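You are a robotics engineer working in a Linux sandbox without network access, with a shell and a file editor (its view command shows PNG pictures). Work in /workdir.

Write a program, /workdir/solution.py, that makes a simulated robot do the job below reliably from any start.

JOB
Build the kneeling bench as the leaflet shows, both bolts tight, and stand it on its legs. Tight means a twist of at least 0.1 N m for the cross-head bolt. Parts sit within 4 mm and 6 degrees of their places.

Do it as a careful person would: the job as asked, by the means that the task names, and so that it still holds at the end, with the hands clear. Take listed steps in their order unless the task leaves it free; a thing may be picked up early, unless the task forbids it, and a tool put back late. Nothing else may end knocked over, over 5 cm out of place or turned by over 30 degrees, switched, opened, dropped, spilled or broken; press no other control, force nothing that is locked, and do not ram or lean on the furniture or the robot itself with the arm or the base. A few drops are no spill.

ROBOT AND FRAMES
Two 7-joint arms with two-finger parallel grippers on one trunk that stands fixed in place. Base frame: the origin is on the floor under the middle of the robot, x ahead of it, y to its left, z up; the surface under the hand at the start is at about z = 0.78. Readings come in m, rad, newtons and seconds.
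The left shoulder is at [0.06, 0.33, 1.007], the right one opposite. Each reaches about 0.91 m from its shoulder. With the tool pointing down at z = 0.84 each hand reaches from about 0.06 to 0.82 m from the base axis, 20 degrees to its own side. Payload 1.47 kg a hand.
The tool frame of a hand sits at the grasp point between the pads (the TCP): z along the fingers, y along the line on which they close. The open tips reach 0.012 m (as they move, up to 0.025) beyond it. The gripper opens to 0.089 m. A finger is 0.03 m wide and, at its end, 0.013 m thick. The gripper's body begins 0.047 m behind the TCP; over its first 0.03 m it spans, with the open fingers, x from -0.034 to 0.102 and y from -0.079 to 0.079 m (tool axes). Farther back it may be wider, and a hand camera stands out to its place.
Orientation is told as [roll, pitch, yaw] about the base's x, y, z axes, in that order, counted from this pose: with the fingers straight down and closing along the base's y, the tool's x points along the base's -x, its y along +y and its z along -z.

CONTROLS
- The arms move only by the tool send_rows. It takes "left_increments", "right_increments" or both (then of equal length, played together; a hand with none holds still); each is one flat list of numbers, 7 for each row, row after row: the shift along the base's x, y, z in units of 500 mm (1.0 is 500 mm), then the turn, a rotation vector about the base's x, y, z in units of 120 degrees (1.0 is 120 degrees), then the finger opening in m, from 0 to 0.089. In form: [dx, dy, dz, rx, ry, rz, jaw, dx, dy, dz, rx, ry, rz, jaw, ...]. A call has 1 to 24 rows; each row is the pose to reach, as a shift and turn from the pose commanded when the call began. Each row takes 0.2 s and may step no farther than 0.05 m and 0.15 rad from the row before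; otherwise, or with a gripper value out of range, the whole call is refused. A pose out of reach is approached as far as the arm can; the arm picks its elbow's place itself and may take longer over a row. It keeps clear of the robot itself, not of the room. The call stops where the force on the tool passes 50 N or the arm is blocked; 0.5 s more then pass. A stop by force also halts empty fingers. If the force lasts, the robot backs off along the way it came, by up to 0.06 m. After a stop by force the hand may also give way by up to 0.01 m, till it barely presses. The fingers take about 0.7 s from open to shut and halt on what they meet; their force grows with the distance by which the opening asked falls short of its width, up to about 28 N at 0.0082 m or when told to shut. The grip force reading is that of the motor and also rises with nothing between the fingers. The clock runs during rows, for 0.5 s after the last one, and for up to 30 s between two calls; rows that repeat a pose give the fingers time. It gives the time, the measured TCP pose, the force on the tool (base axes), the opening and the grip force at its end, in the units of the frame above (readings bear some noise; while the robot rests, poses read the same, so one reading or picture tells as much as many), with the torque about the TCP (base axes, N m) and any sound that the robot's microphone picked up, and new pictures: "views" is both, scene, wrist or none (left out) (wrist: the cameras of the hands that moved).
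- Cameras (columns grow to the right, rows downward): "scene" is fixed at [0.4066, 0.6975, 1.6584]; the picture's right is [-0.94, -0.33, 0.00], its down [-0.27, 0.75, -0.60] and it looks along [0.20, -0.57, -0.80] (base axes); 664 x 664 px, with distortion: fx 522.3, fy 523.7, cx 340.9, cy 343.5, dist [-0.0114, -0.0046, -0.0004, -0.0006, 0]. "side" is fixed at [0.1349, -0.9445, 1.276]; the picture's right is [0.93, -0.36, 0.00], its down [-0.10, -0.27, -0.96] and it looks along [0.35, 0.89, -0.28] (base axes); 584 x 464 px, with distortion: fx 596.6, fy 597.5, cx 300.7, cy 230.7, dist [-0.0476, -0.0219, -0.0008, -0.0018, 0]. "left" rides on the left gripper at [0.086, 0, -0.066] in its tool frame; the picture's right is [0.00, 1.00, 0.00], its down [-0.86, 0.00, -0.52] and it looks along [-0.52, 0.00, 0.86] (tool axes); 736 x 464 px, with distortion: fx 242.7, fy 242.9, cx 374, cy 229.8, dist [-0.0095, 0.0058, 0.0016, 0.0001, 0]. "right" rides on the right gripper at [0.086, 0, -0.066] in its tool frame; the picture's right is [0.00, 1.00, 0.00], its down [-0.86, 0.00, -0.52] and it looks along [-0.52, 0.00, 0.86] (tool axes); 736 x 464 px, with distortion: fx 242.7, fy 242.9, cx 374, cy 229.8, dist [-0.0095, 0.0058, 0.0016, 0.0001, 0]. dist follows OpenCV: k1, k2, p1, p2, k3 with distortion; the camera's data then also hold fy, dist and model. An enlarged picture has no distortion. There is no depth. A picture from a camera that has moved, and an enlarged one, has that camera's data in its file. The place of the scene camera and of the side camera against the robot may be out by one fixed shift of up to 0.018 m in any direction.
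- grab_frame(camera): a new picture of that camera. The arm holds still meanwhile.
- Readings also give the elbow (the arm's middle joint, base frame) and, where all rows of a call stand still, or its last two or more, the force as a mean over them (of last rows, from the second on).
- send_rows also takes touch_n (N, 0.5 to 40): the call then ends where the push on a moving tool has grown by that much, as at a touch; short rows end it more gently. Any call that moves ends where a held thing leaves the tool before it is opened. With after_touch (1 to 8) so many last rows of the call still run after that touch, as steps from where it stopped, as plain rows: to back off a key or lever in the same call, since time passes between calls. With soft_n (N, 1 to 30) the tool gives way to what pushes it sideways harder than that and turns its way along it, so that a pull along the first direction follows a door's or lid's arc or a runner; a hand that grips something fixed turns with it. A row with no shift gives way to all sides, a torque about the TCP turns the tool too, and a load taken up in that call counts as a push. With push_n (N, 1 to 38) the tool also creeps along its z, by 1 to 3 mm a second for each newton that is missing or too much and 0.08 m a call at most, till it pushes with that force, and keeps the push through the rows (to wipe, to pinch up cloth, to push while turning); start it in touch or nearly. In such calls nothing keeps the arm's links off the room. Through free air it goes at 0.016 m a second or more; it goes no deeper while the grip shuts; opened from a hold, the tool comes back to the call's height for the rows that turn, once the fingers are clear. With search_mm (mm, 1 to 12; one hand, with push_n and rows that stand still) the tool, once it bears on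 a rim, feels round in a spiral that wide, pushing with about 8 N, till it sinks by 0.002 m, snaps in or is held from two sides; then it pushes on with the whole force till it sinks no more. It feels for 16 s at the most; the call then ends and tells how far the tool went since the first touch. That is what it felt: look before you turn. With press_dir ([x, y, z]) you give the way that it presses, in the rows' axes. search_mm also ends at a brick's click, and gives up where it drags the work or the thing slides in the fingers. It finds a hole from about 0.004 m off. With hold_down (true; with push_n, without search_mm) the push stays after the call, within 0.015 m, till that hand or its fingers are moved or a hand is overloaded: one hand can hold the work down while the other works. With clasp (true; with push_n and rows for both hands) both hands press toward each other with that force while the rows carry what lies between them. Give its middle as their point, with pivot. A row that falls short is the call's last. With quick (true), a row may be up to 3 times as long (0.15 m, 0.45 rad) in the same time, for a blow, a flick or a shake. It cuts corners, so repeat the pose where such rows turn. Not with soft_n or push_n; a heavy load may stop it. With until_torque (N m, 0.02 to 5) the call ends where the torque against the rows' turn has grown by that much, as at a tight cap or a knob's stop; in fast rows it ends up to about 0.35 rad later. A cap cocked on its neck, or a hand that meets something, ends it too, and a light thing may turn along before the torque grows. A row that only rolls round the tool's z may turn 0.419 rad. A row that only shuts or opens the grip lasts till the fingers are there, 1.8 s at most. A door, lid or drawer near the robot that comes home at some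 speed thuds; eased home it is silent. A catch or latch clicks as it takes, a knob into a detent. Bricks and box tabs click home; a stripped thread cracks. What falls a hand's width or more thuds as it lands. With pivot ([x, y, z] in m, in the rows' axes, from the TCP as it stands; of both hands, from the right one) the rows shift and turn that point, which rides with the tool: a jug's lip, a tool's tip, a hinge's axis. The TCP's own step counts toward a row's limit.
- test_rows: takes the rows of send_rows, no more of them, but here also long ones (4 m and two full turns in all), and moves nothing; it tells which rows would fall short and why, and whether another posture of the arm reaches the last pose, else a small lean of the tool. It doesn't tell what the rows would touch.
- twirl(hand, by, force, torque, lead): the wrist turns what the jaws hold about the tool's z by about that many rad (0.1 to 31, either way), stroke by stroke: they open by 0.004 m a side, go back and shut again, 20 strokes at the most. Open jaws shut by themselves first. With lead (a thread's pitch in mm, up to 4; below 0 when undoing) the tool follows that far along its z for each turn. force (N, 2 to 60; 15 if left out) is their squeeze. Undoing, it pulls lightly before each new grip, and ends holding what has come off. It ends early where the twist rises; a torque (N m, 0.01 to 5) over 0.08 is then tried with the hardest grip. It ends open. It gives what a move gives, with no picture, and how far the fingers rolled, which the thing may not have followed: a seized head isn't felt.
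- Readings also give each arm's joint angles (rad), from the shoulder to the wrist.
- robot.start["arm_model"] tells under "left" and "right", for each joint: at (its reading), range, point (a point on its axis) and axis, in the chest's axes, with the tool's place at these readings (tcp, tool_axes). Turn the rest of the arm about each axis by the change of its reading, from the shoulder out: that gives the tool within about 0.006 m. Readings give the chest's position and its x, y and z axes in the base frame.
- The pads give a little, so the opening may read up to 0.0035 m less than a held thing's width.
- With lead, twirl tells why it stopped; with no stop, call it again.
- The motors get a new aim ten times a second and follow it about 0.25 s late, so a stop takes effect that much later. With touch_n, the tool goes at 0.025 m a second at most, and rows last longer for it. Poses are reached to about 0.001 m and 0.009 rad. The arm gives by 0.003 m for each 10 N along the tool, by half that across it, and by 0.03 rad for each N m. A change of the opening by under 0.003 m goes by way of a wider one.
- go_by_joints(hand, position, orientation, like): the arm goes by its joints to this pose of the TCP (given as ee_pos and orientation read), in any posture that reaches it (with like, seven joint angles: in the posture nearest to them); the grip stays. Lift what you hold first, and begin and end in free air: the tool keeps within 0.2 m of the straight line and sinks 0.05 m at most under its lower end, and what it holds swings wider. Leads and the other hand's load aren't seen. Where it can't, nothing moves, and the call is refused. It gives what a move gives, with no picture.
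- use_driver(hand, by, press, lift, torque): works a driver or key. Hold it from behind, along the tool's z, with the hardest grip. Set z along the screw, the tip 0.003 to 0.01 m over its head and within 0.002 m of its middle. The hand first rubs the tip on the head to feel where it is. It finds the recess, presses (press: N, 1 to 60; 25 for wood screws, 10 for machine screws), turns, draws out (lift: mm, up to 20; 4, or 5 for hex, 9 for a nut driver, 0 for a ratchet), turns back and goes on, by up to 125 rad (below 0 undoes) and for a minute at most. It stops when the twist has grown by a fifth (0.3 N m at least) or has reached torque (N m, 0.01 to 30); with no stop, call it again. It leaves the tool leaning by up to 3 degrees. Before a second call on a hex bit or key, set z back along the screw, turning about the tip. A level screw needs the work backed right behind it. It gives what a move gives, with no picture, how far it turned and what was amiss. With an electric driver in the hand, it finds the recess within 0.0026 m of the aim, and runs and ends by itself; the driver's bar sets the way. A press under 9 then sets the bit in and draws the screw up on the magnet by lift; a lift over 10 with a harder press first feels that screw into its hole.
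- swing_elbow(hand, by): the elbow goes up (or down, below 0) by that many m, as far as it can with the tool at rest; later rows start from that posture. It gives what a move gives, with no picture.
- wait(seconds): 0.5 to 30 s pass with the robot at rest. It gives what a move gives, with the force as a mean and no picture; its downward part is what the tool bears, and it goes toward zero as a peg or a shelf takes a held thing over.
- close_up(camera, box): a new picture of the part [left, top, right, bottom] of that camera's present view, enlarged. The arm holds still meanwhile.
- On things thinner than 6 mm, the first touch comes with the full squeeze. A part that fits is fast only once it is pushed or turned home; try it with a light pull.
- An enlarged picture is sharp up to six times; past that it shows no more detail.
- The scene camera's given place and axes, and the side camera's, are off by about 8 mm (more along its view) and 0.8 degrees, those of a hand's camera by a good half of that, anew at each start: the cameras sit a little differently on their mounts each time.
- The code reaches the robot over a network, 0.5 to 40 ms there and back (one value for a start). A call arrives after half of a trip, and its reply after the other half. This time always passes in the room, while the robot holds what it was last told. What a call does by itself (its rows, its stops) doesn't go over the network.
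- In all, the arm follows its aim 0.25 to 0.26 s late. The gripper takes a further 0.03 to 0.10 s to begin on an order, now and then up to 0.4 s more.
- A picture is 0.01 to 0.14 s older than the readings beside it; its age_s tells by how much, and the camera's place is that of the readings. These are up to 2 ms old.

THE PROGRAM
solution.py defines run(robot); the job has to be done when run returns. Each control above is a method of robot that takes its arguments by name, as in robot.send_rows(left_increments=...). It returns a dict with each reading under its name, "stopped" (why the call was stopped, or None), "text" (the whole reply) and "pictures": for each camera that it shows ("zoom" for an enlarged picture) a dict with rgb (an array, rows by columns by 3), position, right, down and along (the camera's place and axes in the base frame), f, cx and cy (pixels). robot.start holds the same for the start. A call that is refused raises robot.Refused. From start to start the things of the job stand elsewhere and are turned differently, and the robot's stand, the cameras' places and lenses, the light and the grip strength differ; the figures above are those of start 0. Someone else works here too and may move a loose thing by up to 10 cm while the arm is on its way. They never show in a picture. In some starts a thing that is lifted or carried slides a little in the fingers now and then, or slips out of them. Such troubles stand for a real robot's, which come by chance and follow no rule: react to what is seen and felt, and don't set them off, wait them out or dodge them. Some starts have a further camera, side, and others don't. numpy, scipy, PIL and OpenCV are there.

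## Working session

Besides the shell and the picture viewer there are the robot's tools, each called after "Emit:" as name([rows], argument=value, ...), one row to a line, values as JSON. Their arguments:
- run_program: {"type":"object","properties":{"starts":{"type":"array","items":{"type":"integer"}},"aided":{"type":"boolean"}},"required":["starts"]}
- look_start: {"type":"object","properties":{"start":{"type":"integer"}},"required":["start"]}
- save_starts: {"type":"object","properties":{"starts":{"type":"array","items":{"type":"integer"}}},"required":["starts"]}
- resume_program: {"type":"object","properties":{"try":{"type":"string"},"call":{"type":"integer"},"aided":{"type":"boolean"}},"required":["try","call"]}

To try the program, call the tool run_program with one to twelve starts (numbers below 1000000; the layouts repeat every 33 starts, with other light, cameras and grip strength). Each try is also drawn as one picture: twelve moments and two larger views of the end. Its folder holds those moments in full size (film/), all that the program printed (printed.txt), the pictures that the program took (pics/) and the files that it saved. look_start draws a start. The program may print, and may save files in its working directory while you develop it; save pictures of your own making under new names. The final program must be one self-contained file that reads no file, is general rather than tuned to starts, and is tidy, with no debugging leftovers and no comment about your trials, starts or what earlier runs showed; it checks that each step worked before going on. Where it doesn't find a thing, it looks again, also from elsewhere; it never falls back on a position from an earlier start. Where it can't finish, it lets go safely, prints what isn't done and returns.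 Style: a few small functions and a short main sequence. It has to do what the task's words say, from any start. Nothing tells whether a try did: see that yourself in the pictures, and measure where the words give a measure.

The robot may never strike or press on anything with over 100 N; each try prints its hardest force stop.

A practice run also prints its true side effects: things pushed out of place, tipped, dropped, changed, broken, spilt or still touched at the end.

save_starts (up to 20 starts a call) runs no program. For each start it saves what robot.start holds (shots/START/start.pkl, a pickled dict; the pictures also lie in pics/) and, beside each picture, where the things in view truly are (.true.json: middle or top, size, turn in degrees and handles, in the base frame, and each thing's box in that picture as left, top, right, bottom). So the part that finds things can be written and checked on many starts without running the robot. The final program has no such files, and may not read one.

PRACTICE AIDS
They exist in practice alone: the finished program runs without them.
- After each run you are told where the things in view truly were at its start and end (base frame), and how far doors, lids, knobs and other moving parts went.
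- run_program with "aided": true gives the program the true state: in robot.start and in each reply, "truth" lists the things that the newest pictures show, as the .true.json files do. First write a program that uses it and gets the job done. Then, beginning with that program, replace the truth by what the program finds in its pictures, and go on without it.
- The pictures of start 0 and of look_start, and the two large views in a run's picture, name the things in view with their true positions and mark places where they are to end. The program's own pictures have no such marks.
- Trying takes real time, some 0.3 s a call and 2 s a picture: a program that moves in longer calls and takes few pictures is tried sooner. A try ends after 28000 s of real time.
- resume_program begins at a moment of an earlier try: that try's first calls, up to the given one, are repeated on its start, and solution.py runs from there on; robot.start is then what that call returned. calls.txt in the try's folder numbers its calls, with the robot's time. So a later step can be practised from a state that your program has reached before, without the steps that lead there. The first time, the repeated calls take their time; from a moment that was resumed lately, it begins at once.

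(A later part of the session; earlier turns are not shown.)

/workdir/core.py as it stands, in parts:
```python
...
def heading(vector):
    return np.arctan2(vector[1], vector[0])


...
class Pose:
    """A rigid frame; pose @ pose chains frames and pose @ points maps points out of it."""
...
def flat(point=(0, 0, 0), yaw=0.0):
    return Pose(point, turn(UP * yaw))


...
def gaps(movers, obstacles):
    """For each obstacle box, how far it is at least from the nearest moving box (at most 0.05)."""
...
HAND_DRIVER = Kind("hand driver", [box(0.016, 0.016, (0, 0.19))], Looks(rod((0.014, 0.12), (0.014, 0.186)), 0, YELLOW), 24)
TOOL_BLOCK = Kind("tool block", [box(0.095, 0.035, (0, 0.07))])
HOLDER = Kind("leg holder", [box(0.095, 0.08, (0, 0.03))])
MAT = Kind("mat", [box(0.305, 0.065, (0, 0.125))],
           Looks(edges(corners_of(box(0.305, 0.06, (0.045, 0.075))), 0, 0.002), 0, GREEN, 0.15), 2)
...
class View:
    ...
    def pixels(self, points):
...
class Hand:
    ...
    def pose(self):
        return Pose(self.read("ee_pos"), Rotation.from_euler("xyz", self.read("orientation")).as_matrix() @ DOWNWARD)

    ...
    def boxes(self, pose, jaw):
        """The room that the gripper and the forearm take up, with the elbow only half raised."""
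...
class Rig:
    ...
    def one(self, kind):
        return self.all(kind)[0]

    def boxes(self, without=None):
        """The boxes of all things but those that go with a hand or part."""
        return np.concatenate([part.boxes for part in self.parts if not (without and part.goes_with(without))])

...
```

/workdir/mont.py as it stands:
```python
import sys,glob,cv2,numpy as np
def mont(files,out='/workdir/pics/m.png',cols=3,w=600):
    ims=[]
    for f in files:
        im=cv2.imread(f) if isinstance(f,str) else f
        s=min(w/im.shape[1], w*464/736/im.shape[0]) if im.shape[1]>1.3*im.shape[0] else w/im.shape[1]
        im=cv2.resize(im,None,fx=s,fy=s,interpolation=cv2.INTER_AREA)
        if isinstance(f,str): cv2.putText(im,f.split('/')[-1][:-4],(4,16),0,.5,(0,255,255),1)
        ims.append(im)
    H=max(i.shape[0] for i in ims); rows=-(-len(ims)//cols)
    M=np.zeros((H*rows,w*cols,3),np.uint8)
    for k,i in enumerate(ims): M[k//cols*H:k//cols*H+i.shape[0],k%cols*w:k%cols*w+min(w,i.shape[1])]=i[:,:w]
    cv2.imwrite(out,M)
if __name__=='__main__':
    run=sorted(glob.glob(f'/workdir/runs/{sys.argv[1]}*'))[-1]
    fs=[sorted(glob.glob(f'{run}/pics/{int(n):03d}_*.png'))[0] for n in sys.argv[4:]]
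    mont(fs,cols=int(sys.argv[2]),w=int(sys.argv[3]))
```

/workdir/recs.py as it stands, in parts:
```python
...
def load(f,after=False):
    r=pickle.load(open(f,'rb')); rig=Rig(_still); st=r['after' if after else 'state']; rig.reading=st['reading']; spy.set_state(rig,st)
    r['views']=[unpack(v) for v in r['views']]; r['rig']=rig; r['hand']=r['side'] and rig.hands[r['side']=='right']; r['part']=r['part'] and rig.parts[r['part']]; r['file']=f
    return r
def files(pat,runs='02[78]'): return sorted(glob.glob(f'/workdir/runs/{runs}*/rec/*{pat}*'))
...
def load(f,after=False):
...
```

Emit:
run_program(starts=[12,13,14,15,16,17,18,19], aided=true)

```text
start 12: the program ran to its end; ended at 319 s after 170 calls; force stops 0; side effects: kb bar is still touched; picture: runs/032_start12/film.png
truly, at the start (base frame, m): bench seat middle [0.374, 0.026, 0.79], turned -97.0 degrees; bench leg middle [0.611, 0.189, 0.881], turned -103.0 degrees; bench leg middle [0.595, 0.121, 0.881], turned 77.0 degrees; locking bar middle [0.598, 0.292, 0.789], turned 0.0 degrees; cross-head bolt middle [0.675, -0.044, 0.799], turned 161.0 degrees; cross-head bolt middle [0.599, -0.083, 0.799], turned -172.0 degrees; electric cross screwdriver middle [0.377, 0.381, 0.939], turned 19.0 degrees; cross screwdriver middle [0.455, 0.409, 0.881], turned 19.0 degrees; way bar (green end pushed in: it drives in; red: o middle [0.378, 0.376, 0.888], slid to 0.005 (shut -0.005, open 0.005); electric cross screwdriver shaft middle [0.377, 0.381, 0.835], turned to 0.0 degrees (shut 0.0, open 360.0); tool block middle [0.417, 0.396, 0.815], turned 19.0 degrees; flaxseed eye pillow middle [0.576, -0.425, 0.792]
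truly, at the end (base frame, m): bench seat middle [0.374, 0.029, 0.79], turned -97.0 degrees; bench leg middle [0.393, 0.188, 0.875], turned -97.0 degrees; bench leg middle [0.356, -0.13, 0.875], turned -97.0 degrees; locking bar middle [0.37, -0.003, 0.816], turned 83.0 degrees; cross-head bolt middle [0.675, -0.044, 0.799], turned 161.0 degrees; cross-head bolt middle [0.599, -0.083, 0.799], turned -172.0 degrees; leg holder middle [0.597, 0.131, 0.795], turned -103.0 degrees; electric cross screwdriver middle [0.377, 0.381, 0.939], turned 19.0 degrees; cross screwdriver middle [0.455, 0.409, 0.881], turned 19.0 degrees; way bar (green end pushed in: it drives in; red: o middle [0.378, 0.376, 0.888], slid to 0.005 (shut -0.005, open 0.005); electric cross screwdriver shaft middle [0.377, 0.381, 0.835], turned to 0.0 degrees (shut 0.0, open 360.0); tool block middle [0.417, 0.396, 0.815], turned 19.0 degrees; left prop table drawer middle [0.622, 0.238, 0.663], slid to 0.0 (shut 0.0, open 0.705)
truly, parts that move: way bar (green end pushed in: it drives in; red: o slides from -5 (shut) to 5 (open) mm: 5 at the start, 5 to 5 on the way, 5 at the end; electric cross screwdriver shaft turns from 0 (shut) to 360 (open) degrees: 0 at the start, 0 to 0 on the way, 0 at the end; left prop table drawer slides from 0 (shut) to 705 (open) mm: 0 at the start, 0 to 0 on the way, 0 at the end
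slid leg [ 0.    -0.    -0.007] 0
pitched bar [-0.001  0.    -0.006] 3
pitched bar [-0.    -0.    -0.004] 2
FAIL Trouble('the locking bar jams') ['fit_bar', 'centre_bar', 'thread_bar', 'slide_bar']
sim 319 real 568

start 13: the program ran to its end; ended at 396 s after 245 calls; force stops 0; side effects: kb tools power is still touched; picture: runs/032_start13/film.png
truly, at the start (base frame, m): bench seat middle [0.419, 0.155, 0.79], turned -86.0 degrees; bench leg middle [0.682, 0.199, 0.881], turned -110.0 degrees; bench leg middle [0.659, 0.133, 0.881], turned 70.0 degrees; locking bar middle [0.71, 0.465, 0.789], turned 30.0 degrees; cross-head bolt middle [0.689, 0.3, 0.799], turned -156.0 degrees; cross-head bolt middle [0.647, 0.294, 0.799], turned 177.0 degrees; electric cross screwdriver middle [0.393, 0.455, 0.939], turned 35.0 degrees; cross screwdriver middle [0.46, 0.504, 0.881], turned 35.0 degrees; way bar (green end pushed in: it drives in; red: o middle [0.395, 0.451, 0.888], slid to 0.005 (shut -0.005, open 0.005); electric cross screwdriver shaft middle [0.392, 0.456, 0.835], turned to 0.0 degrees (shut 0.0, open 360.0); tool block middle [0.427, 0.48, 0.815], turned 35.0 degrees
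truly, at the end (base frame, m): bench seat middle [0.418, 0.154, 0.79], turned -86.0 degrees; bench leg middle [0.406, 0.314, 0.875], turned -86.0 degrees; bench leg middle [0.429, -0.005, 0.875], turned -86.0 degrees; locking bar middle [0.418, 0.154, 0.819], turned 94.0 degrees; cross-head bolt middle [0.412, 0.239, 0.818], turned -153.0 degrees; cross-head bolt middle [0.424, 0.069, 0.818], turned -165.0 degrees; electric cross screwdriver middle [0.393, 0.455, 0.939], turned 34.0 degrees; way bar (green end pushed in: it drives in; red: o middle [0.395, 0.451, 0.888], slid to 0.005 (shut -0.005, open 0.005); cross screwdriver middle [0.46, 0.504, 0.881], turned 35.0 degrees; electric cross screwdriver shaft middle [0.392, 0.456, 0.835], turned to -0.0 degrees (shut 0.0, open 360.0); tool block middle [0.427, 0.48, 0.815], turned 35.0 degrees
truly, parts that move: way bar (green end pushed in: it drives in; red: o slides from -5 (shut) to 5 (open) mm: 5 at the start, 5 to 5 on the way, 5 at the end; electric cross screwdriver shaft turns from 0 (shut) to 360 (open) degrees: 0 at the start, 0 to 0 on the way, -0 at the end
survey leg err [1.8 6.8 0. ] yaw -117.8/70.0 tilt 0.0/0
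moved leg [-0.002 -0.007  0.   ] 0
FAIL Trouble('the fingers did not close on the electric driver') ['tighten', 'pick', 'g', 'close_on']
sim 396 real 676

start 14: the program ran to its end; ended at 609 s after 352 calls; force stops 0; side effects: none; picture: runs/032_start14/film.png
truly, at the start (base frame, m): bench seat middle [0.37, -0.056, 0.79], turned -91.0 degrees; bench leg middle [0.586, 0.064, 0.881], turned -85.0 degrees; bench leg middle [0.593, -0.006, 0.881], turned 95.0 degrees; locking bar middle [0.604, 0.235, 0.789], turned 1.0 degrees; cross-head bolt middle [0.479, 0.122, 0.799], turned -173.0 degrees; cross-head bolt middle [0.537, 0.177, 0.799], turned 57.0 degrees; cross screwdriver middle [0.408, 0.329, 0.881], turned -28.0 degrees; electric cross screwdriver middle [0.334, 0.365, 0.939], turned -26.0 degrees; way bar (green end pushed in: it drives in; red: o middle [0.332, 0.362, 0.888], slid to 0.005 (shut -0.005, open 0.005); tool block middle [0.372, 0.348, 0.815], turned -28.0 degrees; electric cross screwdriver shaft middle [0.334, 0.368, 0.835], turned to 0.0 degrees (shut 0.0, open 360.0); flaxseed eye pillow middle [0.576, -0.475, 0.792]; leg holder middle [0.592, 0.004, 0.795], turned -85.0 degrees; cork yoga block middle [0.77, -0.5, 0.818], turned -2.0 degrees
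truly, at the end (base frame, m): bench seat middle [0.364, -0.056, 0.941], turned -90.0 degrees; bench leg middle [0.351, -0.215, 0.857], turned -90.0 degrees; bench leg middle [0.353, 0.105, 0.857], turned -90.0 degrees; locking bar middle [0.359, -0.056, 0.913], turned 90.0 degrees; cross-head bolt middle [0.36, -0.141, 0.919], turned -146.0 degrees; cross-head bolt middle [0.361, 0.029, 0.919], turned 176.0 degrees; electric cross screwdriver middle [0.336, 0.366, 0.939], turned -26.0 degrees; way bar (green end pushed in: it drives in; red: o middle [0.332, 0.362, 0.888], slid to 0.005 (shut -0.005, open 0.005); cross screwdriver middle [0.408, 0.329, 0.881], turned -27.0 degrees; electric cross screwdriver shaft middle [0.333, 0.367, 0.835], turned to -11162.9 degrees (shut 0.0, open 360.0); tool block middle [0.371, 0.348, 0.815], turned -27.0 degrees
truly, parts that move: way bar (green end pushed in: it drives in; red: o slides from -5 (shut) to 5 (open) mm: 5 at the start, 5 to 5 on the way, 5 at the end; electric cross screwdriver shaft turns from 0 (shut) to 360 (open) degrees: 0 at the start, -11163 to 0 on the way, -11162.9 at the end; right prop table drawer slides from 0 (shut) to 705 (open) mm: 0 at the start, 0 to 0 on the way, 0 at the end
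slid electric driver [-0.001  0.001  0.003] 1
slid electric driver [0.    0.    0.005] 1
sim 609 real 999

start 15: the program ran to its end; ended at 389 s after 216 calls; force stops 0; side effects: none; picture: runs/032_start15/film.png
truly, at the start (base frame, m): bench seat middle [0.327, 0.023, 0.79], turned -84.0 degrees; bench leg middle [0.547, 0.189, 0.881], turned -96.0 degrees; bench leg middle [0.54, 0.119, 0.881], turned 84.0 degrees; locking bar middle [0.554, 0.279, 0.789], turned 0.0 degrees; cross-head bolt middle [0.597, -0.029, 0.799], turned 71.0 degrees; cross-head bolt middle [0.622, 0.328, 0.799], turned 121.0 degrees; electric cross screwdriver middle [0.372, 0.378, 0.939], turned 34.0 degrees; way bar (green end pushed in: it drives in; red: o middle [0.375, 0.374, 0.888], slid to 0.005 (shut -0.005, open 0.005); cross screwdriver middle [0.441, 0.426, 0.881], turned 34.0 degrees; electric cross screwdriver shaft middle [0.372, 0.378, 0.835], turned to 0.0 degrees (shut 0.0, open 360.0); tool block middle [0.407, 0.403, 0.815], turned 34.0 degrees; leg holder middle [0.541, 0.129, 0.795], turned -96.0 degrees; flaxseed eye pillow middle [0.526, -0.425, 0.792]; rolled green yoga mat middle [0.775, -0.188, 0.841]
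truly, at the end (base frame, m): bench seat middle [0.326, 0.023, 0.79], turned -84.0 degrees; bench leg middle [0.31, 0.183, 0.875], turned -84.0 degrees; bench leg middle [0.342, -0.136, 0.875], turned -84.0 degrees; locking bar middle [0.327, 0.023, 0.819], turned 96.0 degrees; cross-head bolt middle [0.597, -0.029, 0.799], turned 71.0 degrees; cross-head bolt middle [0.317, 0.108, 0.818], turned 127.0 degrees; electric cross screwdriver middle [0.372, 0.378, 0.939], turned 34.0 degrees; way bar (green end pushed in: it drives in; red: o middle [0.375, 0.374, 0.888], slid to 0.005 (shut -0.005, open 0.005); tool block middle [0.407, 0.403, 0.815], turned 34.0 degrees; cross screwdriver middle [0.441, 0.426, 0.881], turned 34.0 degrees; leg holder middle [0.541, 0.129, 0.795], turned -96.0 degrees
truly, parts that move: way bar (green end pushed in: it drives in; red: o slides from -5 (shut) to 5 (open) mm: 5 at the start, 5 to 5 on the way, 5 at the end; electric cross screwdriver shaft turns from 0 (shut) to 360 (open) degrees: 0 at the start, 0 to 0 on the way, 0 at the end; left prop table drawer slides from 0 (shut) to 705 (open) mm: 0 at the start, 0 to 0 on the way, 0 at the end; right prop table drawer slides from 0 (shut) to 705 (open) mm: 0 at the start, 0 to 0 on the way, 0 at the end
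survey leg err [2.  9.9 0. ] yaw -105.4/84.0 tilt 0.0/0
survey bolt err [-426.    20.8    0.5] yaw 0.0/121.0 tilt 0.0/0
moved leg [-0.002 -0.01   0.   ] 0
FAIL Trouble('the right arm stopped: out of reach') ['set_bolts', 'pick', 'approach', 'travel', 'follow']
sim 389 real 647

start 16: the program ran to its end; ended at 572 s after 335 calls; force stops 0; side effects: none; picture: runs/032_start16/film.png
truly, at the start (base frame, m): bench seat middle [0.477, 0.118, 0.79], turned -93.0 degrees; bench leg middle [0.693, 0.259, 0.881], turned -64.0 degrees; bench leg middle [0.724, 0.196, 0.881], turned 116.0 degrees; locking bar middle [0.74, 0.376, 0.789], turned -2.0 degrees; cross-head bolt middle [0.661, 0.052, 0.799], turned -77.0 degrees; cross-head bolt middle [0.751, 0.04, 0.799], turned -54.0 degrees; electric cross screwdriver middle [0.441, 0.519, 0.939], turned -10.0 degrees; way bar (green end pushed in: it drives in; red: o middle [0.44, 0.514, 0.888], slid to 0.005 (shut -0.005, open 0.005); cross screwdriver middle [0.523, 0.505, 0.881], turned -10.0 degrees; electric cross screwdriver shaft middle [0.441, 0.519, 0.835], turned to 0.0 degrees (shut 0.0, open 360.0)
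truly, at the end (base frame, m): bench seat middle [0.472, 0.121, 0.941], turned -93.0 degrees; bench leg middle [0.467, 0.281, 0.857], turned -93.0 degrees; bench leg middle [0.453, -0.038, 0.857], turned -93.0 degrees; locking bar middle [0.467, 0.121, 0.913], turned 87.0 degrees; cross-head bolt middle [0.472, 0.206, 0.919], turned -45.0 degrees; electric cross screwdriver middle [0.443, 0.519, 0.939], turned -10.0 degrees; way bar (green end pushed in: it drives in; red: o middle [0.441, 0.515, 0.888], slid to 0.005 (shut -0.005, open 0.005); cross screwdriver middle [0.522, 0.504, 0.881], turned -11.0 degrees; electric cross screwdriver shaft middle [0.441, 0.52, 0.835], turned to -7396.8 degrees (shut 0.0, open 360.0); tool block middle [0.482, 0.512, 0.815], turned -11.0 degrees
truly, parts that move: way bar (green end pushed in: it drives in; red: o slides from -5 (shut) to 5 (open) mm: 5 at the start, 5 to 5 on the way, 5 at the end; electric cross screwdriver shaft turns from 0 (shut) to 360 (open) degrees: 0 at the start, -7396.9 to 0 on the way, -7396.8 at the end; left prop table drawer slides from 0 (shut) to 705 (open) mm: 0 at the start, 0 to 0 on the way, 0 at the end
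slid electric driver [-0.001  0.     0.002] 2
sim 572 real 945

start 17: the program ran to its end; ended at 537 s after 332 calls; force stops 0; side effects: kb tools power is still touched; picture: runs/032_start17/film.png
truly, at the start (base frame, m): bench seat middle [0.322, -0.183, 0.79], turned -88.0 degrees; bench leg middle [0.578, -0.143, 0.881], turned -113.0 degrees; bench leg middle [0.55, -0.208, 0.881], turned 67.0 degrees; locking bar middle [0.501, 0.085, 0.789], turned 0.0 degrees; cross-head bolt middle [0.562, 0.039, 0.799], turned -73.0 degrees; cross-head bolt middle [0.45, 0.033, 0.799], turned 129.0 degrees; electric cross screwdriver middle [0.29, 0.184, 0.939], turned 9.0 degrees; cross screwdriver middle [0.372, 0.198, 0.881], turned 9.0 degrees; way bar (green end pushed in: it drives in; red: o middle [0.291, 0.18, 0.888], slid to 0.005 (shut -0.005, open 0.005); leg holder middle [0.554, -0.199, 0.795], turned -113.0 degrees; electric cross screwdriver shaft middle [0.29, 0.185, 0.835], turned to 0.0 degrees (shut 0.0, open 360.0); tool block middle [0.332, 0.192, 0.815], turned 9.0 degrees; flaxseed eye pillow middle [0.526, -0.625, 0.792]
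truly, at the end (base frame, m): bench seat middle [0.319, -0.183, 0.79], turned -87.0 degrees; bench leg middle [0.311, -0.023, 0.875], turned -87.0 degrees; bench leg middle [0.327, -0.342, 0.875], turned -87.0 degrees; locking bar middle [0.32, -0.182, 0.819], turned 93.0 degrees; cross-head bolt middle [0.315, -0.097, 0.818], turned 13.0 degrees; cross-head bolt middle [0.323, -0.268, 0.813], turned -164.0 degrees; electric cross screwdriver middle [0.317, -0.099, 1.006], turned 48.0 degrees; way bar (green end pushed in: it drives in; red: o middle [0.319, -0.105, 0.956], slid to 0.005 (shut -0.005, open 0.005); electric cross screwdriver shaft middle [0.313, -0.104, 0.903], turned to -10259.4 degrees (shut 0.0, open 360.0); cross screwdriver middle [0.372, 0.198, 0.881], turned 9.0 degrees; leg holder middle [0.554, -0.199, 0.795], turned -113.0 degrees; tool block middle [0.332, 0.192, 0.815], turned 9.0 degrees
truly, parts that move: way bar (green end pushed in: it drives in; red: o slides from -5 (shut) to 5 (open) mm: 5 at the start, 5 to 5 on the way, 5 at the end; electric cross screwdriver shaft turns from 0 (shut) to 360 (open) degrees: 0 at the start, -10259.4 to 0 on the way, -10259.4 at the end; left prop table drawer slides from 0 (shut) to 705 (open) mm: 0 at the start, 0 to 0 on the way, 0 at the end; right prop table drawer slides from 0 (shut) to 705 (open) mm: 0 at the start, 0 to 0 on the way, 0 at the end
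survey leg err [-0.4 -4.3  0. ] yaw 74.0/-113.0 tilt 0.0/0
moved leg [0.    0.004 0.   ] 0
slid electric driver [0.001 0.001 0.002] 3
FAIL Trouble('a bolt does not draw tight') ['tighten', 'g', 'drive']
sim 536 real 957

start 18: the program ran to its end; ended at 494 s after 292 calls; force stops 0; side effects: none; picture: runs/032_start18/film.png
truly, at the start (base frame, m): bench seat middle [0.399, -0.062, 0.79], turned -84.0 degrees; bench leg middle [0.61, 0.078, 0.881], turned -94.0 degrees; bench leg middle [0.605, 0.008, 0.881], turned 86.0 degrees; locking bar middle [0.584, 0.247, 0.789], turned 2.0 degrees; cross-head bolt middle [0.564, -0.108, 0.799], turned 55.0 degrees; cross-head bolt middle [0.566, 0.14, 0.799], turned -66.0 degrees; electric cross screwdriver middle [0.367, 0.344, 0.939], turned 20.0 degrees; flaxseed eye pillow middle [0.576, -0.475, 0.792]; way bar (green end pushed in: it drives in; red: o middle [0.368, 0.34, 0.888], slid to 0.005 (shut -0.005, open 0.005); cross screwdriver middle [0.445, 0.374, 0.881], turned 20.0 degrees; rolled green yoga mat middle [0.825, -0.238, 0.841]; cork yoga block middle [0.77, -0.5, 0.818], turned -2.0 degrees; electric cross screwdriver shaft middle [0.366, 0.345, 0.835], turned to 0.0 degrees (shut 0.0, open 360.0); leg holder middle [0.606, 0.018, 0.795], turned -94.0 degrees; tool block middle [0.406, 0.36, 0.815], turned 20.0 degrees
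truly, at the end (base frame, m): bench seat middle [0.397, -0.063, 0.79], turned -84.0 degrees; bench leg middle [0.38, 0.096, 0.875], turned -84.0 degrees; bench leg middle [0.414, -0.222, 0.875], turned -84.0 degrees; locking bar middle [0.397, -0.063, 0.819], turned 96.0 degrees; cross-head bolt middle [0.407, -0.147, 0.813], turned 48.0 degrees; electric cross screwdriver middle [0.362, 0.347, 0.939], turned 21.0 degrees; cross screwdriver middle [0.445, 0.373, 0.881], turned 20.0 degrees; way bar (green end pushed in: it drives in; red: o middle [0.366, 0.341, 0.889], slid to 0.005 (shut -0.005, open 0.005); electric cross screwdriver shaft middle [0.366, 0.345, 0.835], turned to -5741.1 degrees (shut 0.0, open 360.0); tool block middle [0.406, 0.36, 0.815], turned 20.0 degrees
truly, parts that move: way bar (green end pushed in: it drives in; red: o slides from -5 (shut) to 5 (open) mm: 5 at the start, 5 to 5 on the way, 5 at the end; electric cross screwdriver shaft turns from 0 (shut) to 360 (open) degrees: 0 at the start, -5741.1 to 0.5 on the way, -5741.1 at the end; right prop table drawer slides from 0 (shut) to 705 (open) mm: 0 at the start, 0 to 0 on the way, 0 at the end
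slid electric driver [ 0.    -0.001  0.002] 1
FAIL Trouble('no hand can turn the bench') ['stand_up', 'g', 'roll_bench']
sim 494 real 807

start 19: the program ran to its end; ended at 176 s after 107 calls; force stops 0; side effects: kb tools is still touched; picture: runs/032_start19/film.png
truly, at the start (base frame, m): bench seat middle [0.461, -0.333, 0.79], turned -138.0 degrees; bench leg middle [0.702, -0.371, 0.881], turned -134.0 degrees; bench leg middle [0.653, -0.421, 0.881], turned 46.0 degrees; locking bar middle [0.776, -0.216, 0.789], turned -42.0 degrees; cross-head bolt middle [0.719, -0.24, 0.799], turned 141.0 degrees; cross-head bolt middle [0.692, -0.261, 0.799], turned 35.0 degrees
truly, at the end (base frame, m): bench seat middle [0.46, -0.332, 0.79], turned -138.0 degrees; bench leg middle [0.341, -0.439, 0.875], turned -138.0 degrees; bench leg middle [0.579, -0.225, 0.875], turned -138.0 degrees; locking bar middle [0.776, -0.216, 0.789], turned -42.0 degrees; cross-head bolt middle [0.719, -0.24, 0.799], turned 141.0 degrees; cross-head bolt middle [0.692, -0.261, 0.799], turned 35.0 degrees; tool block middle [0.776, -0.08, 0.815], turned -54.0 degrees; electric cross screwdriver shaft middle [0.751, -0.046, 0.835], turned to -0.1 degrees (shut 0.0, open 360.0); cross screwdriver middle [0.8, -0.114, 0.881], turned -54.0 degrees; way bar (green end pushed in: it drives in; red: o middle [0.747, -0.049, 0.888], slid to 0.005 (shut -0.005, open 0.005); electric cross screwdriver middle [0.752, -0.046, 0.939], turned -54.0 degrees; leg holder middle [0.66, -0.414, 0.795], turned -134.0 degrees; left prop table drawer middle [0.82, -0.342, 0.663], slid to 0.0 (shut 0.0, open 0.705)
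truly, parts that move: way bar (green end pushed in: it drives in; red: o slides from -5 (shut) to 5 (open) mm: 5 at the start, 5 to 5 on the way, 5 at the end; electric cross screwdriver shaft turns from 0 (shut) to 360 (open) degrees: 0 at the start, -0.1 to 0 on the way, -0.1 at the end; left prop table drawer slides from 0 (shut) to 705 (open) mm: 0 at the start, 0 to 0 on the way, 0 at the end
FAIL Trouble('the fingers met something above the locking bar') ['fit_bar', 'start_bar', 'pass_bar', 'pick', 'g', 'close_on']
sim 176 real 296
```

```bash
cd /workdir/runs && grep -h " cal " 032*/log.txt | cut -c1-250 | sed 's/\[ */[/g; s/  */ /g' | awk '{print}' | cut -d' ' -f3- | sed -E 's/\[[^]]*\] rms/rms/' | cut -c1-150; for s in 13 15 17 19; do grep -h "survey" 032_start$s/log.txt | cut -c18-75 | tr '\n' ';'; echo; done; grep -c look_down 032*/log.txt | tr '\n' ' '
```

```text
43.0 cal right 10 rms 0.87 [-0.4 -1. 1. -0.3 -0.2 -0.7 -0.5 -0.5 0.6 0.9 -0.7 1.6 1.3 0.4 -2.1 -0.1 1.1 -0.1 -0.7 -0.3] err [-0.1 0.5 0. ] yaw 83.2/-9
69.9 cal left 10 rms 0.7 [-0.4 0.1 0.2 0.7 -0. 0.4 0.9 0.3 -0.5 -0.8 -0.3 -0.8 0.7 0.4 -1.7 -0.1 1.6 -0.2 -0.6 -0.2] err [-0.2 0.6 0. ] yaw 83.2/-97.0
42.5 cal right 10 rms 0.82 [0.6 -0.7 0.8 0.1 -1. 0.1 0.2 -0.3 0.1 -1.2 -1. 0.9 0.8 0.2 -2.1 -0.2 1.4 0.4 -0.4 -0.2] err [-0.2 0.5 0. ] yaw 94.1/-86.
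69.2 cal left 10 rms 0.63 [-0.5 -0. 0.4 0.7 -0. -0.1 0.5 0.8 -0.6 -0.8 0.2 -0.8 0.6 0.5 -1.5 -0.6 0.8 0.5 -0.3 -0.4] err [-0.3 0.6 0. ] yaw 94.1/-86.0
46.5 cal right 10 rms 0.6 [-0.5 0.7 0.3 -0.3 -0.9 -0.2 -0.3 0.1 1.2 -0.7 1.1 0. 0.5 -0.3 -0.7 0.6 0.5 -0.5 -0.7 0.4] err [-1. 0. 0.] yaw 89.5/-91.0 ti
73.8 cal left 10 rms 1.42 [-1.5 -1.9 3.1 3.1 0.6 -0.1 0.3 0.6 0.2 -0.9 -0.2 -0.1 0.5 0. -2.4 1.8 0.1 -2. -0.1 0.1] err [-0.5 -0.1 0. ] yaw 89.4/-91.0
46.2 cal right 10 rms 0.75 [0.9 0.3 0. -0. -0.6 -0.4 0.1 0.5 0.6 -0.8 -0.1 0.1 0.6 -0.3 -1.7 1.5 0.5 -1.6 -0.3 0.4] err [-0.4 -0.1 0. ] yaw 95.9/-84.
73.3 cal left 10 rms 0.87 [-0.3 -0.6 -0.8 -0.5 -0.5 -1.1 1.3 -0.2 -0.2 1.2 0.8 0.5 1.1 -0.4 -2.3 0.7 0.7 -0.6 -0.5 0.5] err [-0.3 -0.3 0. ] yaw 95.9/-
45.7 cal right 10 rms 0.83 [1.3 -0. 0.2 0.2 -0.3 0. 0.4 0.5 -0.2 -0.8 -0.8 -0.4 0.4 -0.4 -1.8 1.9 0.5 -1.6 -0. 0.5] err [0.1 -0.1 0. ] yaw 87.2/-93.
72.5 cal left 10 rms 0.91 [-0.6 -0.3 0.5 0.4 -0.3 -0.1 -0.6 0.7 1.2 -0.2 1.5 -0.2 0.2 -0.3 -2.5 1. 0.6 -1.7 -0.1 0.4] err [-0.1 -0.1 0. ] yaw 87.0/-93
46.4 cal right 10 rms 0.39 [0.1 -0. 0.4 -0.3 -0.5 -0.3 -0.2 -0.1 0.4 -0.1 0.2 0.1 0.2 -0.3 -0.2 1.2 -0.2 -0.7 -0.1 0.2] err [-0.5 -0.3 0. ] yaw 92.4/-
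75.7 cal left 10 rms 0.48 [-0.2 -0.2 0.2 0.2 -0.2 1. 0.3 -0.8 0.4 0.1 -0.4 -0.2 0.2 -0. -0.5 0.2 1.2 -0.5 -0.5 0.2] err [-0.5 -0.2 0. ] yaw 92.6/-88.0
45.3 cal right 10 rms 0.58 [-0.2 -0.7 -0.1 0.9 0.4 -0. 0.1 0.3 0. 0.1 -0.1 0.3 0.7 0. -1.7 0.2 0.6 -1.1 -0.3 0.1] err [-0.2 -0. 0. ] yaw 96.5/-84.
72.0 cal left 10 rms 0.76 [0.4 -0.4 -0. 1. -0.9 0.2 0. 0.3 0.5 0. -0.2 -0.2 0.7 0.1 -2.2 -0.3 1.5 -0.7 -0.5 0.2] err [-0.1 -0.1 0. ] yaw 96.5/-84.0
39.7 cal right 10 rms 0.73 [0.6 -1. 1. 0. -1.4 -1. -0.4 -0. 0.3 0.1 0.2 0.6 0.9 0.1 -1.7 0.3 0.7 0.2 -0.6 -0.1] err [0.1 -0.2 0. ] yaw 42.2/-138
56.9 cal left 3 rms 0.03 [-0. -0. 0. 0. -0. 0.] err [-0. -1.1 0. ] yaw 41.9/-138.0 tilt 0.0/0
seat err [-0.3  0.6  0. ] yaw 94.1/-86.0 tilt 0.0/0;electric driver err [ 0.2 -0.8  0. ] yaw 27.0/35.0 tilt 0.;leg err [0.2 0.3 0. ] yaw 69.7/-110.0 tilt 0.0/0;leg err [1.8 6.8 0. ] yaw -117.8/70.0 tilt 0.0/0;locking bar err [-0.5 -0.1  0. ] yaw 29.9/30.0 tilt 0.0/0;bolt err [-0.1  0.2  0.5] yaw -0.1/177.0 tilt 0.0/0;bolt err [ 0.4 -0.2  0.5] yaw 0.5/-156.0 tilt 0.0/0;
seat err [-0.3 -0.3  0. ] yaw 95.9/-84.0 tilt 0.0/0;electric driver err [-0.  0.  0.] yaw 126.4/34.0 tilt 0.0/;leg err [-0.  -0.4  0. ] yaw 84.4/-96.0 tilt 0.0/0;leg err [2.  9.9 0. ] yaw -105.4/84.0 tilt 0.0/0;locking bar err [0.8 0.8 0. ] yaw 0.1/0.0 tilt 0.0/0;bolt err [0.6 0.3 0.5] yaw -0.6/121.0 tilt 0.0/0;bolt err [-426.    20.8    0.5] yaw 0.0/121.0 tilt 0.0/0;
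seat err [-0.5 -0.2  0. ] yaw 92.6/-88.0 tilt 0.0/0;electric driver err [ 0.3 -0.3  0. ] yaw 10.3/9.0 tilt 0.0;leg err [0.3 0.7 0. ] yaw -113.4/67.0 tilt 0.0/0;leg err [-0.4 -4.3  0. ] yaw 74.0/-113.0 tilt 0.0/0;locking bar err [-0.3  1.1  0. ] yaw 0.2/0.0 tilt 0.0/0;bolt err [-0.4  0.   0.5] yaw -0.3/129.0 tilt 0.0/0;bolt err [-0.6  0.2  0.5] yaw 0.0/-73.0 tilt 0.0/0;
seat err [-0.  -1.1  0. ] yaw 41.9/-138.0 tilt 0.0/0;electric driver err [-0.5  1.3  0. ] yaw 127.3/-54.0 tilt ;leg err [-0.1  1.   0. ] yaw 45.5/-134.0 tilt 0.0/0;leg err [0.1 0.6 0. ] yaw -134.9/46.0 tilt 0.0/0;locking bar err [0.4 0.7 0. ] yaw 137.8/-42.0 tilt 0.0/0;bolt err [-1.   0.2  0.5] yaw 0.2/35.0 tilt 0.0/0;bolt err [0.  1.5 0.5] yaw 0.0/141.0 tilt 0.0/0;
032_start12/log.txt:5 032_start13/log.txt:5 032_start14/log.txt:5 032_start15/log.txt:5 032_start16/log.txt:5 032_start17/log.txt:5 032_start18/log.txt:5 032_start19/log.txt:5 
```

```bash
cd /workdir/runs && for s in 12 13 14 15 16 17 18 19; do echo -n "$s: "; awk '/ seat err/{n=0} /touch_n/{n++} /lower_leg/{printf "%d hops; ", n-3} /confirm leg/{printf "%s %s %s %s| ", $6,$7,$8,$NF}' 032_start$s/log.txt; echo; done; tail -22 032_start12/log.txt | head -14 | cut -c1-200
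```

```text
12: 2 hops; [0.7 0.4 0. 0.0/0| 2 hops; [ 1.8 -0.3 0.0/0| 
13: 2 hops; [2.3 0.2 0. 0.0/0| 2 hops; [1.1 1. 0. 0.0/0| 
14: 2 hops; [ 0.9 -0.1 0.0/0| 2 hops; [ 1. -0.1 0.0/0| 
15: 2 hops; [ 1.3 -0.5 0.0/0| 2 hops; [ 0.2 -0.2 0.0/0| 
16: 2 hops; [ 2.1 -0.3 0.0/0| 2 hops; [2.6 0.1 0. 0.0/0| 
17: 2 hops; [ 1.4 -0.4 0.0/0| 2 hops; [1.4 0.2 0. 0.0/0| 
18: 2 hops; [ 0.7 -0.2 0.0/0| 2 hops; [ 2. -0.1 0.0/0| 
19: 2 hops; [ 0.8 -0.8 0.0/0| 2 hops; [-0.1 -0.9 0. 0.0/0| 
169 318.0 insert right [0.3768 0.0516 0.8392] lean 0.00 roll 0.6 q7 -0.6 jaw 0.036
170 319.1      r {'touch_n': 3} [0.377, 0.0533, 0.8395] F [-0.1, -0.1, 0.0] M [0.07, -0.01, 0.0] jaw 0.036 stopped in row 2 (right hand): touch; the commanded pose now
170 319.1 FAIL Traceback (most recent call last):
  File "/workdir/spy.py", line 61, in run
    try: core.run(SPY); log('END')
         ~~~~~~~~^^^^^
  File "/workdir/core.py", line 1222, in run
    step(rig)
    ~~~~^^^^^
  File "/workdir/core.py", line 1050, in fit_bar
    centre_bar(rig)
    ~~~~~~~~~~^^^^^
  File "/workdir/core.py", line 1039, in centre_bar
    thread_bar(hand, end, SECOND_LEG, goal)
```

```bash
cd /workdir/runs && for d in 027* 028*; do grep -h "confirm leg" $d/log.txt | sed -E 's/.*err (\[[^]]*\]).*/\1/' | tr '\n' ' '; done; echo; grep -h -A7 "seat err" 032_start16/log.txt | sed -n '18,40p' | cut -c1-140 | grep -v survey | head -20; grep -n "" 032_start12/log.txt | tail -48 | head -27 | cut -c1-150
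```

```text
[-0.7  0.3  0. ] [0.5 0.4 0. ] [ 0.5 -0.2  0. ] [ 0.4 -0.2  0. ] [0.5 0.6 0. ] [-0.8 -0.3  0. ] [ 0.5 -0.3  0. ] [-0.2  0.3  0. ] [ 0.4 -0.4  0. ] [ 1.5 -0.4  0. ] [0.1 0.  0. ] [ 0.1 -0.1  0. ] [ 0.7 -0.3  0. ] [ 0.  -0.1  0. ] [-0.1  0.5  0. ] [0.4 0.5 0. ] [-1.2 -0.4  0. ] [ 0.4 -0.4  0. ] [-0.7 -0.4  0. ] [ 0.4 -0.8  0. ] [-0.4 -0.1  0. ] [0.4 0.1 0. ] 
--
103 179.1 seat err [ 0.9 -0.1  0. ] yaw 87.0/-93.0 tilt 0.0/0
106 182.7      l {'touch_n': 3.5} [0.4632, -0.0409, 0.9425] F [-0.6, -0.3, -1.4] M [0.04, 0.0, -0.01] jaw 0.0181
107 183.4      l {'touch_n': 5.25} [0.4632, -0.041, 0.9453] F [-0.4, -0.5, -1.3] M [-0.01, -0.01, 0.02] jaw 0.0181
107 183.4 insert left [ 0.4632 -0.041   0.9453] lean 0.08 roll 0.7 q7 0.5 jaw 0.0181
108 184.4      l {'touch_n': 2.5} [0.4591, -0.0415, 0.9463] F [2.0, 0.8, -2.6] M [0.09, -0.28, -0.02] jaw 0.0181
109 186.1      l {'touch_n': 3.5} [0.47, -0.0424, 0.9418] F [0.5, 0.6, -1.3] M [0.06, -0.08, 0.03] jaw 0.0181
110 187.6      l {'touch_n': 3.5} [0.4699, -0.0426, 0.9359] F [0.7, 0.6, -0.4] M [0.02, -0.05, -0.03] jaw 0.0181
111 188.7 lower_leg left [ 0.47   -0.0425  0.9348] lean 0.16 roll 0.6 q7 0.4 jaw 0.0246
--
128 220.5 seat err [ 1.9 -0.1  0. ] yaw 87.0/-93.0 tilt 0.0/0
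128 220.5 MOVED seat
129 223.0      l {'touch_n': 3} [0.3501, 0.125, 0.8261] F [-0.9, -0.2, 0.5] M [0.01, 0.02, 0.03] jaw 0.036 stopped in row 8 (left hand): tou
131 225.4 let_go left [0.3503 0.1257 0.8856] lean 0.01 roll 0.6 q7 0.7 jaw 0.0515
135 240.1 sight locking bar err [-0.9 -0.6  0. ] yaw -3.0/-3.0 tilt 0.0/0
136 243.5      r {'touch_n': 6} [0.3249, 0.1258, 0.8339] F [0.2, -0.4, -0.3] M [0.01, -0.02, -0.02] jaw 0.0519
138 245.3 close_on right locking bar [0.3267 0.1258 0.8306] lean 0.18 roll 2.0 q7 -1.5 jaw 0.036
140 246.8 held locking bar err [-0.8  0.3  0.1] yaw -3.0/-3.0 tilt 0.3/0 jaw 0.036
--
146 273.3 seat err [0. 0. 0.] yaw 87.0/-93.0 tilt 0.0/0
49:120 203.9 held locking bar err [0.  0.1 0.5] yaw 0.2/0.0 tilt 0.3/0 jaw 0.0361
50:123 215.9 held locking bar err [ 0.7 -0.4  5.6] yaw -6.9/-7.0 tilt 0.2/3 jaw 0.0361
51:123 215.9 PITCH [-0.0007  0.0004 -0.0056] {'name': 'locking bar', 'centre': [0.328, 0.033, 0.827], 'size': [0.366, 0.036, 0.018], 'yaw': -7.0, 'til
52:124 215.9 seat err [ 0.8 -0.4  0. ] yaw 83.2/-97.0 tilt 0.0/0
53:125 218.3      l {'touch_n': 3} [0.2501, 0.0413, 0.8282] F [0.6, -0.1, -0.8] M [0.03, 0.08, 0.0] jaw 0.0361 stopped in row 8 (left hand): touch; th
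54:127 220.8 let_go left [0.2505 0.041  0.889 ] lean 0.07 roll 0.9 q7 0.8 jaw 0.0519
55:131 236.0 sight locking bar err [-1.9 -0.1  0. ] yaw -6.8/-7.0 tilt 0.0/0
56:133 240.2      r {'touch_n': 6} [0.2265, 0.045, 0.8333] F [0.1, 0.5, 0.1] M [-0.01, 0.03, 0.02] jaw 0.052
57:136 243.3 close_on right locking bar [0.2272 0.0442 0.8293] lean 0.18 roll 1.8 q7 -1.5 jaw 0.0361
58:138 244.8 held locking bar err [ 0.7 -0.6 -0.2] yaw -7.3/-7.0 tilt 0.3/0 jaw 0.0361
59:144 274.4 held locking bar err [0.4 0.1 4.5] yaw 83.2/83.0 tilt 0.2/2 jaw 0.0361
60:144 274.4 PITCH [-0.0004 -0.0001 -0.0045] {'name': 'locking bar', 'centre': [0.329, -0.343, 0.816], 'size': [0.366, 0.036, 0.018], 'yaw': 83.0, 'ti
61:145 274.4 seat err [ 0.8 -0.4  0. ] yaw 83.2/-97.0 tilt 0.0/0
62:148 278.1      r {'touch_n': 2.5} [0.322, -0.4188, 0.8414] F [0.2, 0.4, -0.1] M [-0.1, 0.0, 0.14] jaw 0.0361
63:149 279.0      r {'touch_n': 3.75} [0.3228, -0.4112, 0.842] F [0.4, -0.1, -0.7] M [-0.15, 0.03, 0.09] jaw 0.0361
64:149 279.0 insert right [ 0.3228 -0.4112  0.842 ] lean 0.22 roll -1.2 q7 1.3 jaw 0.0361
65:150 284.3      r {'touch_n': 3} [0.3353, -0.2993, 0.8416] F [-0.6, 0.5, -1.0] M [-0.1, 0.04, 0.14] jaw 0.0361
66:151 288.7      r {'touch_n': 3} [0.3471, -0.2105, 0.8416] F [-1.6, -0.8, -1.3] M [-0.14, 0.03, 0.09] jaw 0.0361
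67:153 291.3 let_go right seat [ 0.3481 -0.2109  0.9024] lean 0.22 roll -1.9 q7 1.9 jaw 0.0516
68:156 301.1 sight locking bar err [-0.2 -1.   0.2] yaw 83.2/84.0 tilt 2.9/3
69:159 306.0      r {'touch_n': 6} [0.363, -0.0573, 0.8361] F [0.3, 0.2, 0.3] M [0.04, 0.02, 0.02] jaw 0.0516
70:162 308.4 close_on right locking bar [ 0.3642 -0.0563  0.8343] lean 0.05 roll 0.7 q7 -0.7 jaw 0.036
71:163 308.4 held locking bar err [ 0.2 -1.  -0.1] yaw 83.1/83.0 tilt 2.6/3 jaw 0.036
72:166 314.6      r {'touch_n': 3} [0.3747, 0.0378, 0.8388] F [-0.7, -0.2, 0.7] M [0.07, -0.03, 0.0] jaw 0.036
73:168 317.1      r {'touch_n': 2.5} [0.3768, 0.0511, 0.8394] F [0.3, -1.0, 0.0] M [0.08, -0.02, -0.03] jaw 0.036
74:169 318.0      r {'touch_n': 3.75} [0.3768, 0.0516, 0.8392] F [-0.1, 0.6, 0.6] M [0.03, -0.03, -0.02] jaw 0.036 stopped in row 2 (right hand): touc
75:169 318.0 insert right [0.3768 0.0516 0.8392] lean 0.00 roll 0.6 q7 -0.6 jaw 0.036
```

```bash
cd /workdir && cat > /tmp/a.py <<'E'
from recs import *
f=files('sight_bar','032_start19')[-1]; r=load(f,True); rig=r['rig']
for t in r['truth']:
    if t['name'] in('tool block','leg holder','cross screwdriver'): print(t)
print([(p.kind.name,p.pose.p.round(3).tolist(),round(np.degrees(heading(p.pose.x)))) for p in rig.parts[1:] if p.kind in(MAT,HAND_DRIVER,TOOL_BLOCK,HOLDER)])
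for s in range(12,20):
    r=load(files('survey','032_start%d'%s)[0],True); rig=r['rig']; T={t['name']:t for t in r['truth']}
    print(s,*[(n[:9],(1000*(rig.one(K).pose.p-T[n]['centre'])[:2]).round().tolist()) for K,n in((HAND_DRIVER,'cross screwdriver'),(TOOL_BLOCK,'tool block'),(HOLDER,'leg holder'),(MAT,'rolled green yoga mat')) if n in T], (rig.front.inv@rig.one(MAT).pose.p).round(3), round(np.degrees(heading(rig.one(MAT).pose.x))))
E
PYTHONPATH=. python /tmp/a.py; tail -25 runs/032_start18/log.txt | grep -v '^  ' | cut -c1-220 | tail -7; grep -c test runs/032_start18/log.txt; grep "touch_n" runs/032_start19/log.txt | tail -1 | cut -c1-150
```

```text
289 488.6      l {'touch_n': 5.25} [0.3658, 0.3435, 1.0248] F [-0.2, 1.7, -3.1] M [0.27, 0.04, 0.02] jaw 0.0417 stopped in row 4 (left hand): touch; the commanded pose now 
289 488.6 insert left [0.3658 0.3435 1.0248] lean 0.01 roll 0.3 q7 0.7 jaw 0.0417
291 491.2 let_go left [0.3652 0.3419 1.1004] lean 0.01 roll 0.3 q7 0.7 jaw 0.0661
292 493.9 roll_bench
292 493.9 FAIL Traceback (most recent call last):
core.Trouble: no hand can turn the bench

0
107 176.5      r {'touch_n': 6} [0.7136, -0.1581, 0.8246] F [-0.7, -1.4, 0.5] M [0.01, -0.03, 0.01] jaw 0.0513 stopped in row 12 (right hand): touch; Traceback (most recent call last):
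  File "/tmp/a.py", line 1, in <module>
    from recs import *
  File "/workdir/recs.py", line 2, in <module>
    import glob,pickle,cv2,numpy as np,core
ModuleNotFoundError: No module named 'cv2'
```

```bash
cd /workdir && echo $PYTHONPATH; cp /tmp/a.py t_a.py; python t_a.py
```

```text
{'name': 'cross screwdriver', 'centre': [0.8, -0.114, 0.881], 'size': [0.032, 0.028, 0.19], 'yaw': -54.0, 'tilt': 1, 'foot_top_z': [0.786, 0.976]}
{'name': 'tool block', 'centre': [0.776, -0.08, 0.815], 'size': [0.19, 0.07, 0.07], 'yaw': -54.0, 'tilt': 0, 'foot_top_z': [0.78, 0.85]}
{'name': 'leg holder', 'centre': [0.66, -0.414, 0.795], 'size': [0.19, 0.16, 0.03], 'yaw': -134.0, 'tilt': 0, 'foot_top_z': [0.78, 0.81]}
{'name': 'cross screwdriver', 'centre': [0.8, -0.114, 0.881], 'size': [0.032, 0.028, 0.19], 'yaw': -54.0, 'tilt': 1, 'foot_top_z': [0.786, 0.976]}
{'name': 'tool block', 'centre': [0.776, -0.08, 0.815], 'size': [0.19, 0.07, 0.07], 'yaw': -54.0, 'tilt': 0, 'foot_top_z': [0.78, 0.85]}
{'name': 'leg holder', 'centre': [0.66, -0.414, 0.795], 'size': [0.19, 0.16, 0.03], 'yaw': -134.0, 'tilt': 0, 'foot_top_z': [0.78, 0.81]}
[('mat', [0.631, -0.818, 0.78], 136), ('hand driver', [0.799, -0.112, 0.786], 0), ('leg holder', [0.66, -0.413, 0.78], -134), ('tool block', [0.774, -0.079, 0.78], -53)]
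12 ('cross scr', [-1.0, 1.0]) ('tool bloc', [-3.0, -1.0]) ('leg holde', [0.0, 1.0]) [-0.2  -0.48 -0.02] 180
13 ('cross scr', [-2.0, 1.0]) ('tool bloc', [-2.0, -0.0]) ('leg holde', [-0.0, 1.0]) [-0.32 -0.43 -0.02] -179
14 ('cross scr', [-2.0, 1.0]) ('tool bloc', [-2.0, -1.0]) ('leg holde', [-1.0, 0.0]) [-0.22 -0.46 -0.02] 0
15 ('cross scr', [-4.0, 1.0]) ('tool bloc', [-2.0, -1.0]) ('leg holde', [1.0, -0.0]) ('rolled gr', [-3.0, -45.0]) [-0.3  -0.42 -0.02] 180
16 ('cross scr', [-3.0, -0.0]) ('tool bloc', [-3.0, -1.0]) ('leg holde', [0.0, 0.0]) [-0.23 -0.46 -0.02] -180
17 ('cross scr', [-2.0, 0.0]) ('tool bloc', [-2.0, -1.0]) ('leg holde', [-1.0, -3.0]) [-0.27 -0.44 -0.02] 0
18 ('cross scr', [-3.0, -1.0]) ('tool bloc', [-2.0, -2.0]) ('leg holde', [-0.0, 0.0]) ('rolled gr', [-8.0, -46.0]) [-0.27 -0.39 -0.02] 0
19 ('cross scr', [-1.0, 2.0]) ('tool bloc', [-2.0, 1.0]) ('leg holde', [0.0, 1.0]) [-0.2  -0.47 -0.02] 136
```

```bash
cd /workdir && grep -v '^  ' runs/032_start19/log.txt | tail -6 | cut -c1-200; ls runs/032_start19/film | tr '\n' ' '; python - <<'E'
import cv2,glob
fs=sorted(glob.glob('/workdir/runs/032_start19/film/*'))
from mont import mont
im=cv2.imread(fs[-1]); print(im.shape)
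f=sorted(glob.glob('/workdir/runs/032_start19/pics/*_right.png'))[-1]
mont([fs[-1],fs[-2],f],cols=3,w=520)
E
```

```text
105 172.7 sight locking bar err [0.4 0.7 0. ] yaw -42.2/-42.0 tilt 0.0/0
107 176.5      r {'touch_n': 6} [0.7136, -0.1581, 0.8246] F [-0.7, -1.4, 0.5] M [0.01, -0.03, 0.01] jaw 0.0513 stopped in row 12 (right hand): touch; the commanded pose no
107 176.5 close_on right locking bar [ 0.7136 -0.1581  0.8246] lean 0.20 roll -1.1 q7 1.4 jaw 0.0513
107 176.5 FAIL st):
core.Trouble: the fingers met something above the locking bar

00_0s.png 01_15s.png 02_31s.png 03_39s.png 04_53s.png 05_69s.png 06_102s.png 07_117s.png 08_133s.png 09_141s.png 10_158s.png 11_176s.png (400, 640, 3)
```

View /workdir/pics/m.png

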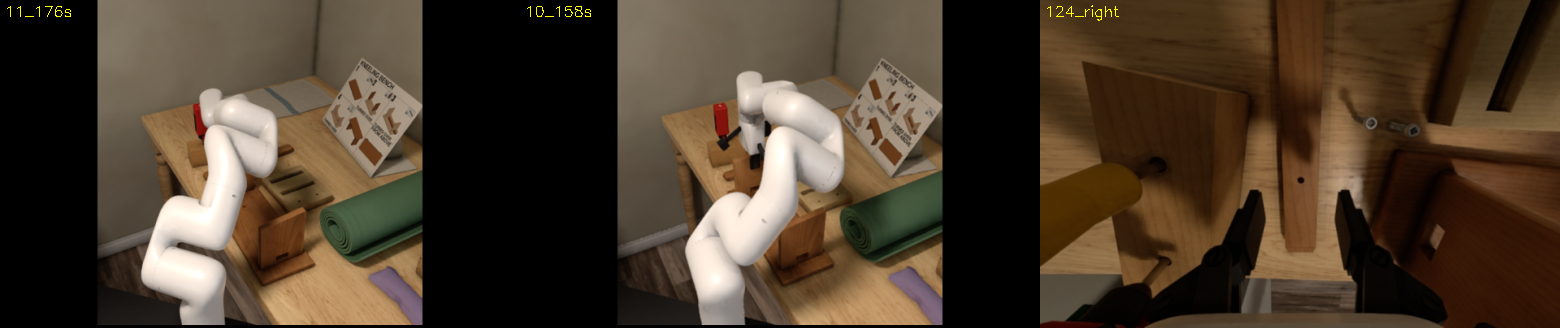

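```bash
cd /workdir && cat > t_a.py <<'E'
from recs import *
f=files('sight_bar','032_start19')[-1]; r=load(f,True); rig=r['rig']; v=r['views'][0]; h=r['hand']
im=cv2.resize(np.uint8(255*(v.rgb[...,::-1]/255.)**.5),None,fx=2,fy=2,interpolation=cv2.INTER_CUBIC)
P=h.pose; j=h.opening/2
for s in(-1,1):
  for z in (.0245,.01,0,-.01,-.02,-.03,-.04,-.05):
    for y in (0,.01,.02,.03,.04):
        q=v.pixels(P@[.011,s*(j+y),z])*2; cv2.circle(im,tuple(q.round().astype(int)),3,(0,255,255) if z else (0,0,255),-1)
cv2.imwrite('pics/m.png',im[480:,330:1150])
blk=rig.one(TOOL_BLOCK); T=Pose([0.7136,-0.1581,0.8246],P.R); B=flat([.776,-.08,.78],np.radians(-54))
E_=B@np.c_[np.linspace(-.095,.095,200),np.full(200,-.035),np.full(200,.07)]; L=T.inv@E_; print(L[np.abs(L[:,0])<.02][::8].round(4)*1000, j)
print(gaps(h.boxes(T,h.opening),rig.boxes()).round(3),[p.kind.name for p in rig.parts])
E
python t_a.py
```

```text
[[-20.  -68.1 -30.5]
 [-12.6 -66.5 -29. ]
 [ -5.3 -64.9 -27.5]
 [  2.  -63.3 -26. ]
 [  9.3 -61.7 -24.5]
 [ 16.6 -60.1 -23. ]] 0.02575
[0.02 0.04 0.05 0.02 0.04 0.01 0.05 0.05 0.01 0.05 0.03 0.05 0.01] ['table', 'seat', 'mat', 'electric driver', 'hand driver', 'leg', 'leg', 'locking bar', 'bolt', 'bolt', 'leg holder', 'tool block']
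```

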